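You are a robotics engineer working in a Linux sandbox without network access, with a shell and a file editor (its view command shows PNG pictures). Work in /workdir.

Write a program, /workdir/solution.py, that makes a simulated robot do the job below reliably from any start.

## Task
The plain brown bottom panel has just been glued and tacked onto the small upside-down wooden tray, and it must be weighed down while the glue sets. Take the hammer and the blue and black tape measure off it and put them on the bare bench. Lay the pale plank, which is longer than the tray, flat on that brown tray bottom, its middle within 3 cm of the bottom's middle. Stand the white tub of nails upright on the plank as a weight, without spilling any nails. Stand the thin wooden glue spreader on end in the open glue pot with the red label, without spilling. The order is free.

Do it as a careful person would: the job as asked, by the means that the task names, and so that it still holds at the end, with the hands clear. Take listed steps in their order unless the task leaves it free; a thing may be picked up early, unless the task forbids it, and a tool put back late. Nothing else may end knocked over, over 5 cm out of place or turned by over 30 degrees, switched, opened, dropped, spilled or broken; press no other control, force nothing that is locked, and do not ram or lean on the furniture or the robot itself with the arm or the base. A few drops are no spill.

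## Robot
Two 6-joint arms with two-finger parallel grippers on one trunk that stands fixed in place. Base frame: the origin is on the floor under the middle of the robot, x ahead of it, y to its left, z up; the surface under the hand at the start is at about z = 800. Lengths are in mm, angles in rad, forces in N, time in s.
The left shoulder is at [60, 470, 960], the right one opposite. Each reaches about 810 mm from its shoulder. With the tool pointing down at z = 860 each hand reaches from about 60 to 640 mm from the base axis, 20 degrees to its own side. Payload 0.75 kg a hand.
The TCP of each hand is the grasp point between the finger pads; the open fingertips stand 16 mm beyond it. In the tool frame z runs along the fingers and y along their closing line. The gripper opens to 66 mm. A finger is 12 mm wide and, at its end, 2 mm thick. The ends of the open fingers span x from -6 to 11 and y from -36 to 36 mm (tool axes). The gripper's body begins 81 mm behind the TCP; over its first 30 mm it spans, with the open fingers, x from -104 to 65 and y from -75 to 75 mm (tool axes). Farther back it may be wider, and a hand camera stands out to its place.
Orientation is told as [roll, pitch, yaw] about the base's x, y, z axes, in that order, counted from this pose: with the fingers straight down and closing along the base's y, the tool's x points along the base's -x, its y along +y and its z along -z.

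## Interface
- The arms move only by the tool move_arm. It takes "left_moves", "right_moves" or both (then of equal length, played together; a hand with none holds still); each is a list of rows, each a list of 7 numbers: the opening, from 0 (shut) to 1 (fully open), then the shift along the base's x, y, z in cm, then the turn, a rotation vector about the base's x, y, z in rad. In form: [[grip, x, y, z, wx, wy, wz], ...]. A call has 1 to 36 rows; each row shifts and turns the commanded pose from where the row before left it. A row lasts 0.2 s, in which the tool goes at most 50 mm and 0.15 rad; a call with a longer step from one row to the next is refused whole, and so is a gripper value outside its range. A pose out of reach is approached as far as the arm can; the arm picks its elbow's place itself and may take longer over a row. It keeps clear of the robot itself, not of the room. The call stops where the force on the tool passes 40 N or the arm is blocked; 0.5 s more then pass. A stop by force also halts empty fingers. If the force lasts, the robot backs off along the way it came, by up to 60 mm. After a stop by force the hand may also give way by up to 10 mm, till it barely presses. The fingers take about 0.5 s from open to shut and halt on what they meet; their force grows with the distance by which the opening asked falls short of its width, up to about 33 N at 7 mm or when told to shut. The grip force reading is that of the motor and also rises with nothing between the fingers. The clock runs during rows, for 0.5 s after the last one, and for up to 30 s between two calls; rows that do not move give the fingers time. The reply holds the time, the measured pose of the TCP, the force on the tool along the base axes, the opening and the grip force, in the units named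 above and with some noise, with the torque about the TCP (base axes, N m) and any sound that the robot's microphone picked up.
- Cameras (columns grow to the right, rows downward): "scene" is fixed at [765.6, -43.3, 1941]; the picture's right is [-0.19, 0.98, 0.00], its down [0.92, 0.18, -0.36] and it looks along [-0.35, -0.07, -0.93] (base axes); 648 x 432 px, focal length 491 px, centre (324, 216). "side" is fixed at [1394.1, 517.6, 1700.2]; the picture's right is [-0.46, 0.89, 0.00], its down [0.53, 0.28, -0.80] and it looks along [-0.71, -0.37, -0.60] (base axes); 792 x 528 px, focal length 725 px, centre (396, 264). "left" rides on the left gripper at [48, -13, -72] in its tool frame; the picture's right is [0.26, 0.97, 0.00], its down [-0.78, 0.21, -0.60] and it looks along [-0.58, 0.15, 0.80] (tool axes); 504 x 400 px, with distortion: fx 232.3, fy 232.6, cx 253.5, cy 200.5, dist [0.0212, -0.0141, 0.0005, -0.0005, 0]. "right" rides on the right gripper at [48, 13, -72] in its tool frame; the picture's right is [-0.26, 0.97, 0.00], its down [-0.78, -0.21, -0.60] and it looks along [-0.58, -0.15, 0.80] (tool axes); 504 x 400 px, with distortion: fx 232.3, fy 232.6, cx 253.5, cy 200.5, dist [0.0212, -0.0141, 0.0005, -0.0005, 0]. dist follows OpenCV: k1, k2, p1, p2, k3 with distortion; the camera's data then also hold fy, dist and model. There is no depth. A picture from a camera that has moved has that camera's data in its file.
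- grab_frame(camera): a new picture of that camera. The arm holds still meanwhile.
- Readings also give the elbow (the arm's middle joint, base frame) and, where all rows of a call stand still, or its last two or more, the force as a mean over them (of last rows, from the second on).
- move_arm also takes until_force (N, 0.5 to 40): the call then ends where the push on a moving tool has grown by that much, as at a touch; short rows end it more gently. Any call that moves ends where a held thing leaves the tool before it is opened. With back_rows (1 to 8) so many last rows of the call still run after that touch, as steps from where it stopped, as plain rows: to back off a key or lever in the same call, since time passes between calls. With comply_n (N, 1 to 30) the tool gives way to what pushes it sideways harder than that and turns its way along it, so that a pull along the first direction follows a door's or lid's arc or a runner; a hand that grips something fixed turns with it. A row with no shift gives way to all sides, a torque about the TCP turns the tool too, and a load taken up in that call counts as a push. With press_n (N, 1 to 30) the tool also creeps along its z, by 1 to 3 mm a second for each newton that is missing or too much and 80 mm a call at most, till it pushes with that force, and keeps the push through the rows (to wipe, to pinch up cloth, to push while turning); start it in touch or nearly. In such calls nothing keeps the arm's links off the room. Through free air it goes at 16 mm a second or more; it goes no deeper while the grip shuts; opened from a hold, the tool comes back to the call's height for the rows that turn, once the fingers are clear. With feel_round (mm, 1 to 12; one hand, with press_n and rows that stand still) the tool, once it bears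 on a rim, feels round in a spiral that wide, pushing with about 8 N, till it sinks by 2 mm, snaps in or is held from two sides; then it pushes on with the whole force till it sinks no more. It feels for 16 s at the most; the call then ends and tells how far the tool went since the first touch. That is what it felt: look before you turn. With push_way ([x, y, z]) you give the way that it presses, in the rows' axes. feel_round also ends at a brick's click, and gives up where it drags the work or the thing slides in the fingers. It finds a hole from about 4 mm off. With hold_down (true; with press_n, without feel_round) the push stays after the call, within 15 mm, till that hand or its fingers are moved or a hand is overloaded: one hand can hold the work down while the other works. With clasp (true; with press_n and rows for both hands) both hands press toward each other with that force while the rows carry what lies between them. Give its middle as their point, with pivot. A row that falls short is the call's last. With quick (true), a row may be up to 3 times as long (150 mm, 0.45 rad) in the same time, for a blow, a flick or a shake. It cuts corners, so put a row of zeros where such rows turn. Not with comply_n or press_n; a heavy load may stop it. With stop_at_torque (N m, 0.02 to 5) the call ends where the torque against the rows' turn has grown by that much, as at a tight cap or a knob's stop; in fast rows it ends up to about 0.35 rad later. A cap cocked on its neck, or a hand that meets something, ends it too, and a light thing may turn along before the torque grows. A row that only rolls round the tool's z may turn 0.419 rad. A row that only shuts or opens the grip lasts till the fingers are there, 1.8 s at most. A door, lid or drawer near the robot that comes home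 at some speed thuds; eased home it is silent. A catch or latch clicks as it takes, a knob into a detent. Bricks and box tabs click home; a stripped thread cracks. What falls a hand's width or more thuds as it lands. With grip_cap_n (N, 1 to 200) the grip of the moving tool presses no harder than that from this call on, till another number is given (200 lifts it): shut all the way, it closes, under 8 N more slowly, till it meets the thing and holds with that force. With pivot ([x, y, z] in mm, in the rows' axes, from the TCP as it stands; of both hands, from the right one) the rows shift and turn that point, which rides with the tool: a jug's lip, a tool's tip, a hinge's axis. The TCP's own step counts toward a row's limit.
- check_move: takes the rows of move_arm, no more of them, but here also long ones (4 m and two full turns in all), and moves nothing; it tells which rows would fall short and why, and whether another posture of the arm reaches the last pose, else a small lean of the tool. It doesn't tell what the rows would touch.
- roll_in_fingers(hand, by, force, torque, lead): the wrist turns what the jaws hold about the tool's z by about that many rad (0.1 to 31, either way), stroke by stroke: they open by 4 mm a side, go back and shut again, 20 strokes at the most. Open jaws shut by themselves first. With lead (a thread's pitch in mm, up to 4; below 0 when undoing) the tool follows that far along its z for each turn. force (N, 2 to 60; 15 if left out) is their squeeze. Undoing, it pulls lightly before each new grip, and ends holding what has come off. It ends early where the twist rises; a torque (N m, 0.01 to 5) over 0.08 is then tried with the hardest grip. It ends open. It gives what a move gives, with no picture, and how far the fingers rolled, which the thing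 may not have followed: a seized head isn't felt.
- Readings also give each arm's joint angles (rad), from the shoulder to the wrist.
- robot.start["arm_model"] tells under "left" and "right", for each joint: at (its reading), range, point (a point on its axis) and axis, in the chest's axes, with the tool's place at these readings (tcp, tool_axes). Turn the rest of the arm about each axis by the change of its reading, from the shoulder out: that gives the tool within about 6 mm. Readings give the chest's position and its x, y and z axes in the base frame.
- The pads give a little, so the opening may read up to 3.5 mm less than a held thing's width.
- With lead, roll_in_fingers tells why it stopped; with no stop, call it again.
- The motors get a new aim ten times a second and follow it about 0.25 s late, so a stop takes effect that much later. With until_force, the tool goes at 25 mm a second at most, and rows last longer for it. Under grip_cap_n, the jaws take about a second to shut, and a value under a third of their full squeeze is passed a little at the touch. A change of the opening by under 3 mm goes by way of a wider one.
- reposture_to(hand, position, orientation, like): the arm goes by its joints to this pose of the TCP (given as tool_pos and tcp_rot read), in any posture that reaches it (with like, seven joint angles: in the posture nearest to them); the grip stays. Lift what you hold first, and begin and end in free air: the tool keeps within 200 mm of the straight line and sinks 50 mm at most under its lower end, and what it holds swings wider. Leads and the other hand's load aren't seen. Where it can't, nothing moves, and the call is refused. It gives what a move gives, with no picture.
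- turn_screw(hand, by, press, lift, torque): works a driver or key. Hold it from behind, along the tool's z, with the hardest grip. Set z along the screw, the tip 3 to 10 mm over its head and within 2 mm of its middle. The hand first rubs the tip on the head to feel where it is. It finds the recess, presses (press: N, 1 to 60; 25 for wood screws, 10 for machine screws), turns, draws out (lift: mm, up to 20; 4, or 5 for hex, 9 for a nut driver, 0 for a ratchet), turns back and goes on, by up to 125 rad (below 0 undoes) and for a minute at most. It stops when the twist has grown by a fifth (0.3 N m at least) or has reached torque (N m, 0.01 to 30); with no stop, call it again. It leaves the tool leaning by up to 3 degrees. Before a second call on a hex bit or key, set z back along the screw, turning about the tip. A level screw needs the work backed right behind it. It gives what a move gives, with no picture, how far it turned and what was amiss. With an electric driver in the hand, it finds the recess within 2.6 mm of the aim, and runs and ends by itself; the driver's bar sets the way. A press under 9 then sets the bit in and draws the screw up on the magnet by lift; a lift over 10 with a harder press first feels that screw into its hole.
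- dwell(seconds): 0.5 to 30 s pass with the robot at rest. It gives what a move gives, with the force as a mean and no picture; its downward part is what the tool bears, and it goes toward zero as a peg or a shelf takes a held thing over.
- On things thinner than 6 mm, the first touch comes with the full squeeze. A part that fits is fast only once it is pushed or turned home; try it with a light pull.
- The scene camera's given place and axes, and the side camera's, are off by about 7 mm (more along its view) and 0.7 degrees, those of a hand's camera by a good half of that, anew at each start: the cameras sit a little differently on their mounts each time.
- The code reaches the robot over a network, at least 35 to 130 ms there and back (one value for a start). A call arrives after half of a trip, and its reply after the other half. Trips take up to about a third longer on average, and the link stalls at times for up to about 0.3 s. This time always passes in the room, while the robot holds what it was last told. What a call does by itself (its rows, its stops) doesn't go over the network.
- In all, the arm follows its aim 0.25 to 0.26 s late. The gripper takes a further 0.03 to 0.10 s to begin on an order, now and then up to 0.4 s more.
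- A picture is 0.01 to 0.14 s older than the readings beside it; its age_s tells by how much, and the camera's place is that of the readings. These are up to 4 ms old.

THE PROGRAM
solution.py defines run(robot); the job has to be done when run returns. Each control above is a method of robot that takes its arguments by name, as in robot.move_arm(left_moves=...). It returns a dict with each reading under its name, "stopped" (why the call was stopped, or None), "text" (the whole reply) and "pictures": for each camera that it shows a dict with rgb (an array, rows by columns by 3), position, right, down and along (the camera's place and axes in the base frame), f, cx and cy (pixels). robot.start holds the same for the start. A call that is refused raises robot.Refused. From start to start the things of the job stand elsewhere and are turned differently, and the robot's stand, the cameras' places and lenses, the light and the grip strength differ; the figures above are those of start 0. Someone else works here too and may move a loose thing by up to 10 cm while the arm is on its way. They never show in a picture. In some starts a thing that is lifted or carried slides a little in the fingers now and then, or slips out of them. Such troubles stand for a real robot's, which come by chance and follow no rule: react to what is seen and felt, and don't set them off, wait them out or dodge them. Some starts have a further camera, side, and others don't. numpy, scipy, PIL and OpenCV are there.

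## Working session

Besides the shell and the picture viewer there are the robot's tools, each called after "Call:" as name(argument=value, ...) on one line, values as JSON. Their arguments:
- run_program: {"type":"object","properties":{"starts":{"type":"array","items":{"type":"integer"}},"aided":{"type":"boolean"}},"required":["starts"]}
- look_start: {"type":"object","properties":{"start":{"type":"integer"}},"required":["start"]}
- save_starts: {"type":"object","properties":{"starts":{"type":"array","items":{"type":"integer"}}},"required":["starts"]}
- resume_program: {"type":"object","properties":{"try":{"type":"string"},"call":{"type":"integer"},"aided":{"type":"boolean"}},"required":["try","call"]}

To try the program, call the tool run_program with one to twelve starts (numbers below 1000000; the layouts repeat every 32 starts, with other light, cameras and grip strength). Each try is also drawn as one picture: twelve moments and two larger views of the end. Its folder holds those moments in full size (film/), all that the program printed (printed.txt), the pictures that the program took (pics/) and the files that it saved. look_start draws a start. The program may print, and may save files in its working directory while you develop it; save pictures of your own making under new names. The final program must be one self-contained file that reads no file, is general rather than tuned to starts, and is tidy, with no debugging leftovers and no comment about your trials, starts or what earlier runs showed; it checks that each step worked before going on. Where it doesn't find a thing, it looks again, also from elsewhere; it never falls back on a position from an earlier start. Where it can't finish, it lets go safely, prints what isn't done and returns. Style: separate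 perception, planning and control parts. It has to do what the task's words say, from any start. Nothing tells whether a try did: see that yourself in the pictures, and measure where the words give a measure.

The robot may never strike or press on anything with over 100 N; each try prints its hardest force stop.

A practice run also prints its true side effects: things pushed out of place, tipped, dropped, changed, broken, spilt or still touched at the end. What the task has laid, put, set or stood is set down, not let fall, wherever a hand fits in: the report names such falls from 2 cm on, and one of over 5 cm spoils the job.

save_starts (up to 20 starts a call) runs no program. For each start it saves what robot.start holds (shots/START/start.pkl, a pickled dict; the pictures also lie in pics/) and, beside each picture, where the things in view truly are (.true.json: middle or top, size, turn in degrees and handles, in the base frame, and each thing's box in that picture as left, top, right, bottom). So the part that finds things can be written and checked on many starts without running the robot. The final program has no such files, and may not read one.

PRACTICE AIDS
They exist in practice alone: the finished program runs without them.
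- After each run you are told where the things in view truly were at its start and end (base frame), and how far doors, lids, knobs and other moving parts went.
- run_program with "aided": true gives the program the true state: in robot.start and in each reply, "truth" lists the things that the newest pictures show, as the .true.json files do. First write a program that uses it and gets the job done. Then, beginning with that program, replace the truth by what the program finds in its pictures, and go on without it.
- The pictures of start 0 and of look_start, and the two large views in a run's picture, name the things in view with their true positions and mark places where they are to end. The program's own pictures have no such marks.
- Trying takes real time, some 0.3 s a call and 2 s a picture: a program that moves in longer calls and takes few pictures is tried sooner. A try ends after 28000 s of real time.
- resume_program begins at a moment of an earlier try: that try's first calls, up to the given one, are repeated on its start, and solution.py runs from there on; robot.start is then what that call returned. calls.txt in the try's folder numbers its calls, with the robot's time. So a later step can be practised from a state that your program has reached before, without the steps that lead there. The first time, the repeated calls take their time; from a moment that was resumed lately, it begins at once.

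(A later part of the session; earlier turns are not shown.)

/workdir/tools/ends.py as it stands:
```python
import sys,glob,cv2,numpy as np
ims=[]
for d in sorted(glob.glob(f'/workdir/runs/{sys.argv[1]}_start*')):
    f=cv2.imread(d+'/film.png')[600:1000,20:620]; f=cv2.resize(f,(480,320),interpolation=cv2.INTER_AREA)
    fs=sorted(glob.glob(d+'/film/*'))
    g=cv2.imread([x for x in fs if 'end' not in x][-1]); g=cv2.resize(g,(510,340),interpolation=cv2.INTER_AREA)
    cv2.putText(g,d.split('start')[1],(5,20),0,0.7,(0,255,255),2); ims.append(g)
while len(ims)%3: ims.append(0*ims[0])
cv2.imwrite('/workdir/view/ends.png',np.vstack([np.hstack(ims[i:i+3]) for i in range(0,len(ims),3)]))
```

```bash
cd /workdir && md5sum solution.py runs/047_start73586/solution.py && python3 tools/ends.py 047 && cat runs/04[567]_start*/printed.txt | cut -c1-62 | sed 's/ in row.*//' | sort | uniq -c; grep -l "slipped" runs/04[567]_start*/printed.txt | wc -l; grep -c "Not done" runs/04[567]_start*/printed.txt | grep -v ":0"; echo "imports:"; grep -n "^import\|^from" solution.py; echo "leftovers:"; grep -n -i "pickle\|open(\|truth\|debug\|imwrite\|imread\|TODO\|trial\|start [0-9]" solution.py; sed -n 1,25p solution.py; grep -n "^# [A-Z]" solution.py
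```

```text
890bdbeeea2f033fbd7c5fe13921beb0  solution.py
890bdbeeea2f033fbd7c5fe13921beb0  runs/047_start73586/solution.py
      4 Not where it was: glue spreader
      1 Not where it was: hammer
      2 Not where it was: plank
      1 Setback: not where it was: glue spreader
      1 Setback: the glue spreader has swung in the fingers
      1 Setback: the glue spreader slipped out of the fingers
      5 Setback: the hammer slipped out of the fingers
      2 Setback: the left arm stopped
      2 Setback: the plank slipped out of the fingers
      4 Setback: the right arm stopped
      1 Setback: the tape measure slipped out of the fingers
      1 Setback: the way to the hammer has to be planned anew
8
imports:
15:from collections import Counter
16:from functools import partial
17:from itertools import islice, product
18:from typing import Callable, NamedTuple
20:import cv2
21:import numpy as np
22:from scipy import fft
23:from scipy.ndimage import gaussian_filter
24:from scipy.optimize import least_squares, linprog
25:from scipy.spatial import ConvexHull
26:from scipy.spatial.transform import Rotation
leftovers:
"""Weigh down a freshly glued tray bottom, and stand the glue spreader in its pot.

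The hammer and the tape measure go from the tray to the bare bench, the plank onto the tray,
the nail tub onto the plank and the spreader into the glue pot.

Perception   finds each thing by its colours and fits its outline. All places are given in the
             frame of the scene camera's picture of the bench; the hand cameras are tied into
             that frame by the bench's own texture, which also shows where a hand truly is.
Planning     chooses the arm, the grasp, the place and clear paths from shape models.
Control      moves the soft arms in closed loop, and checks every grasp and every setting down.
Job          looks at the bench, does the next open step, and looks again.

Lengths are in mm and angles in rad; a pose is a 4 x 4 matrix.
"""
from collections import Counter
from functools import partial
from itertools import islice, product
from typing import Callable, NamedTuple

import cv2
import numpy as np
from scipy import fft
from scipy.ndimage import gaussian_filter
from scipy.optimize import least_squares, linprog
from scipy.spatial import ConvexHull
29:# Geometry
196:# Models of the things and of the gripper
361:# Perception
1043:# Planning
1577:# Control
1801:# The job
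```

View /workdir/view/ends.png

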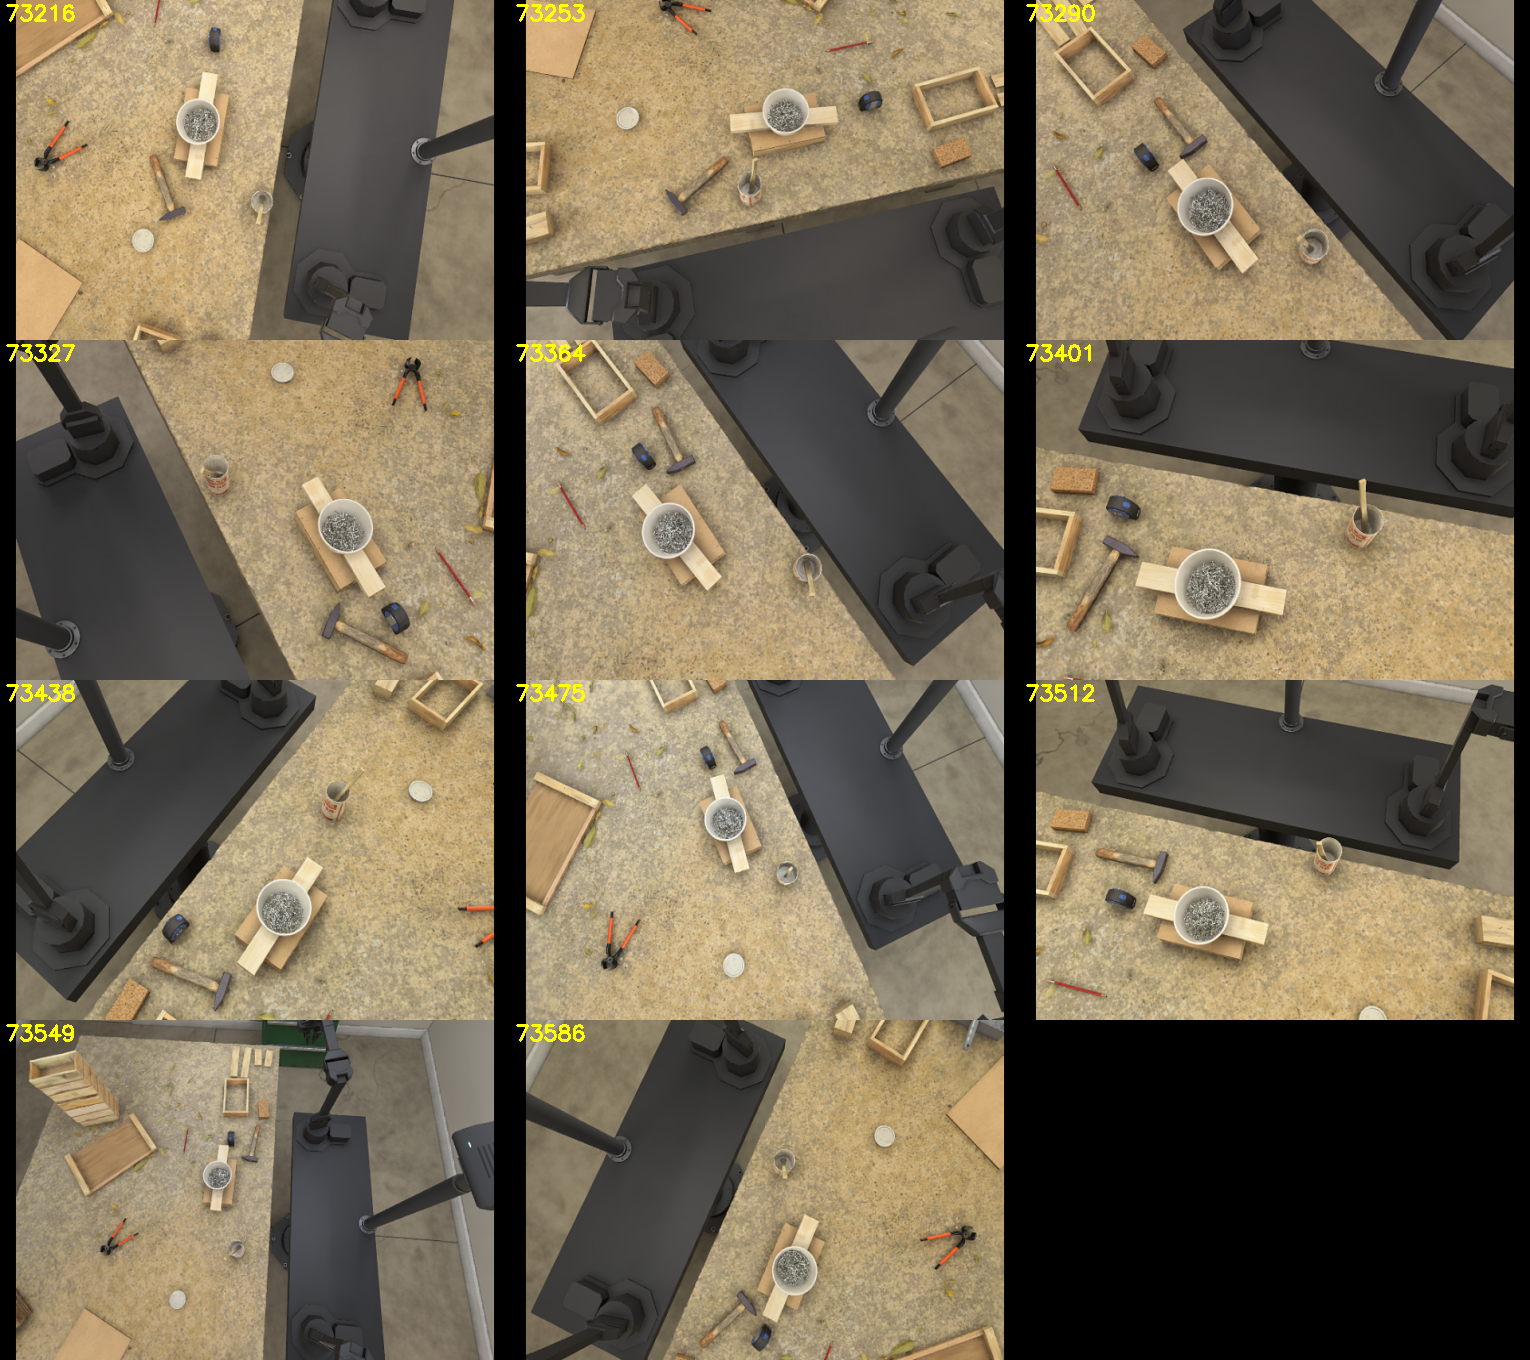

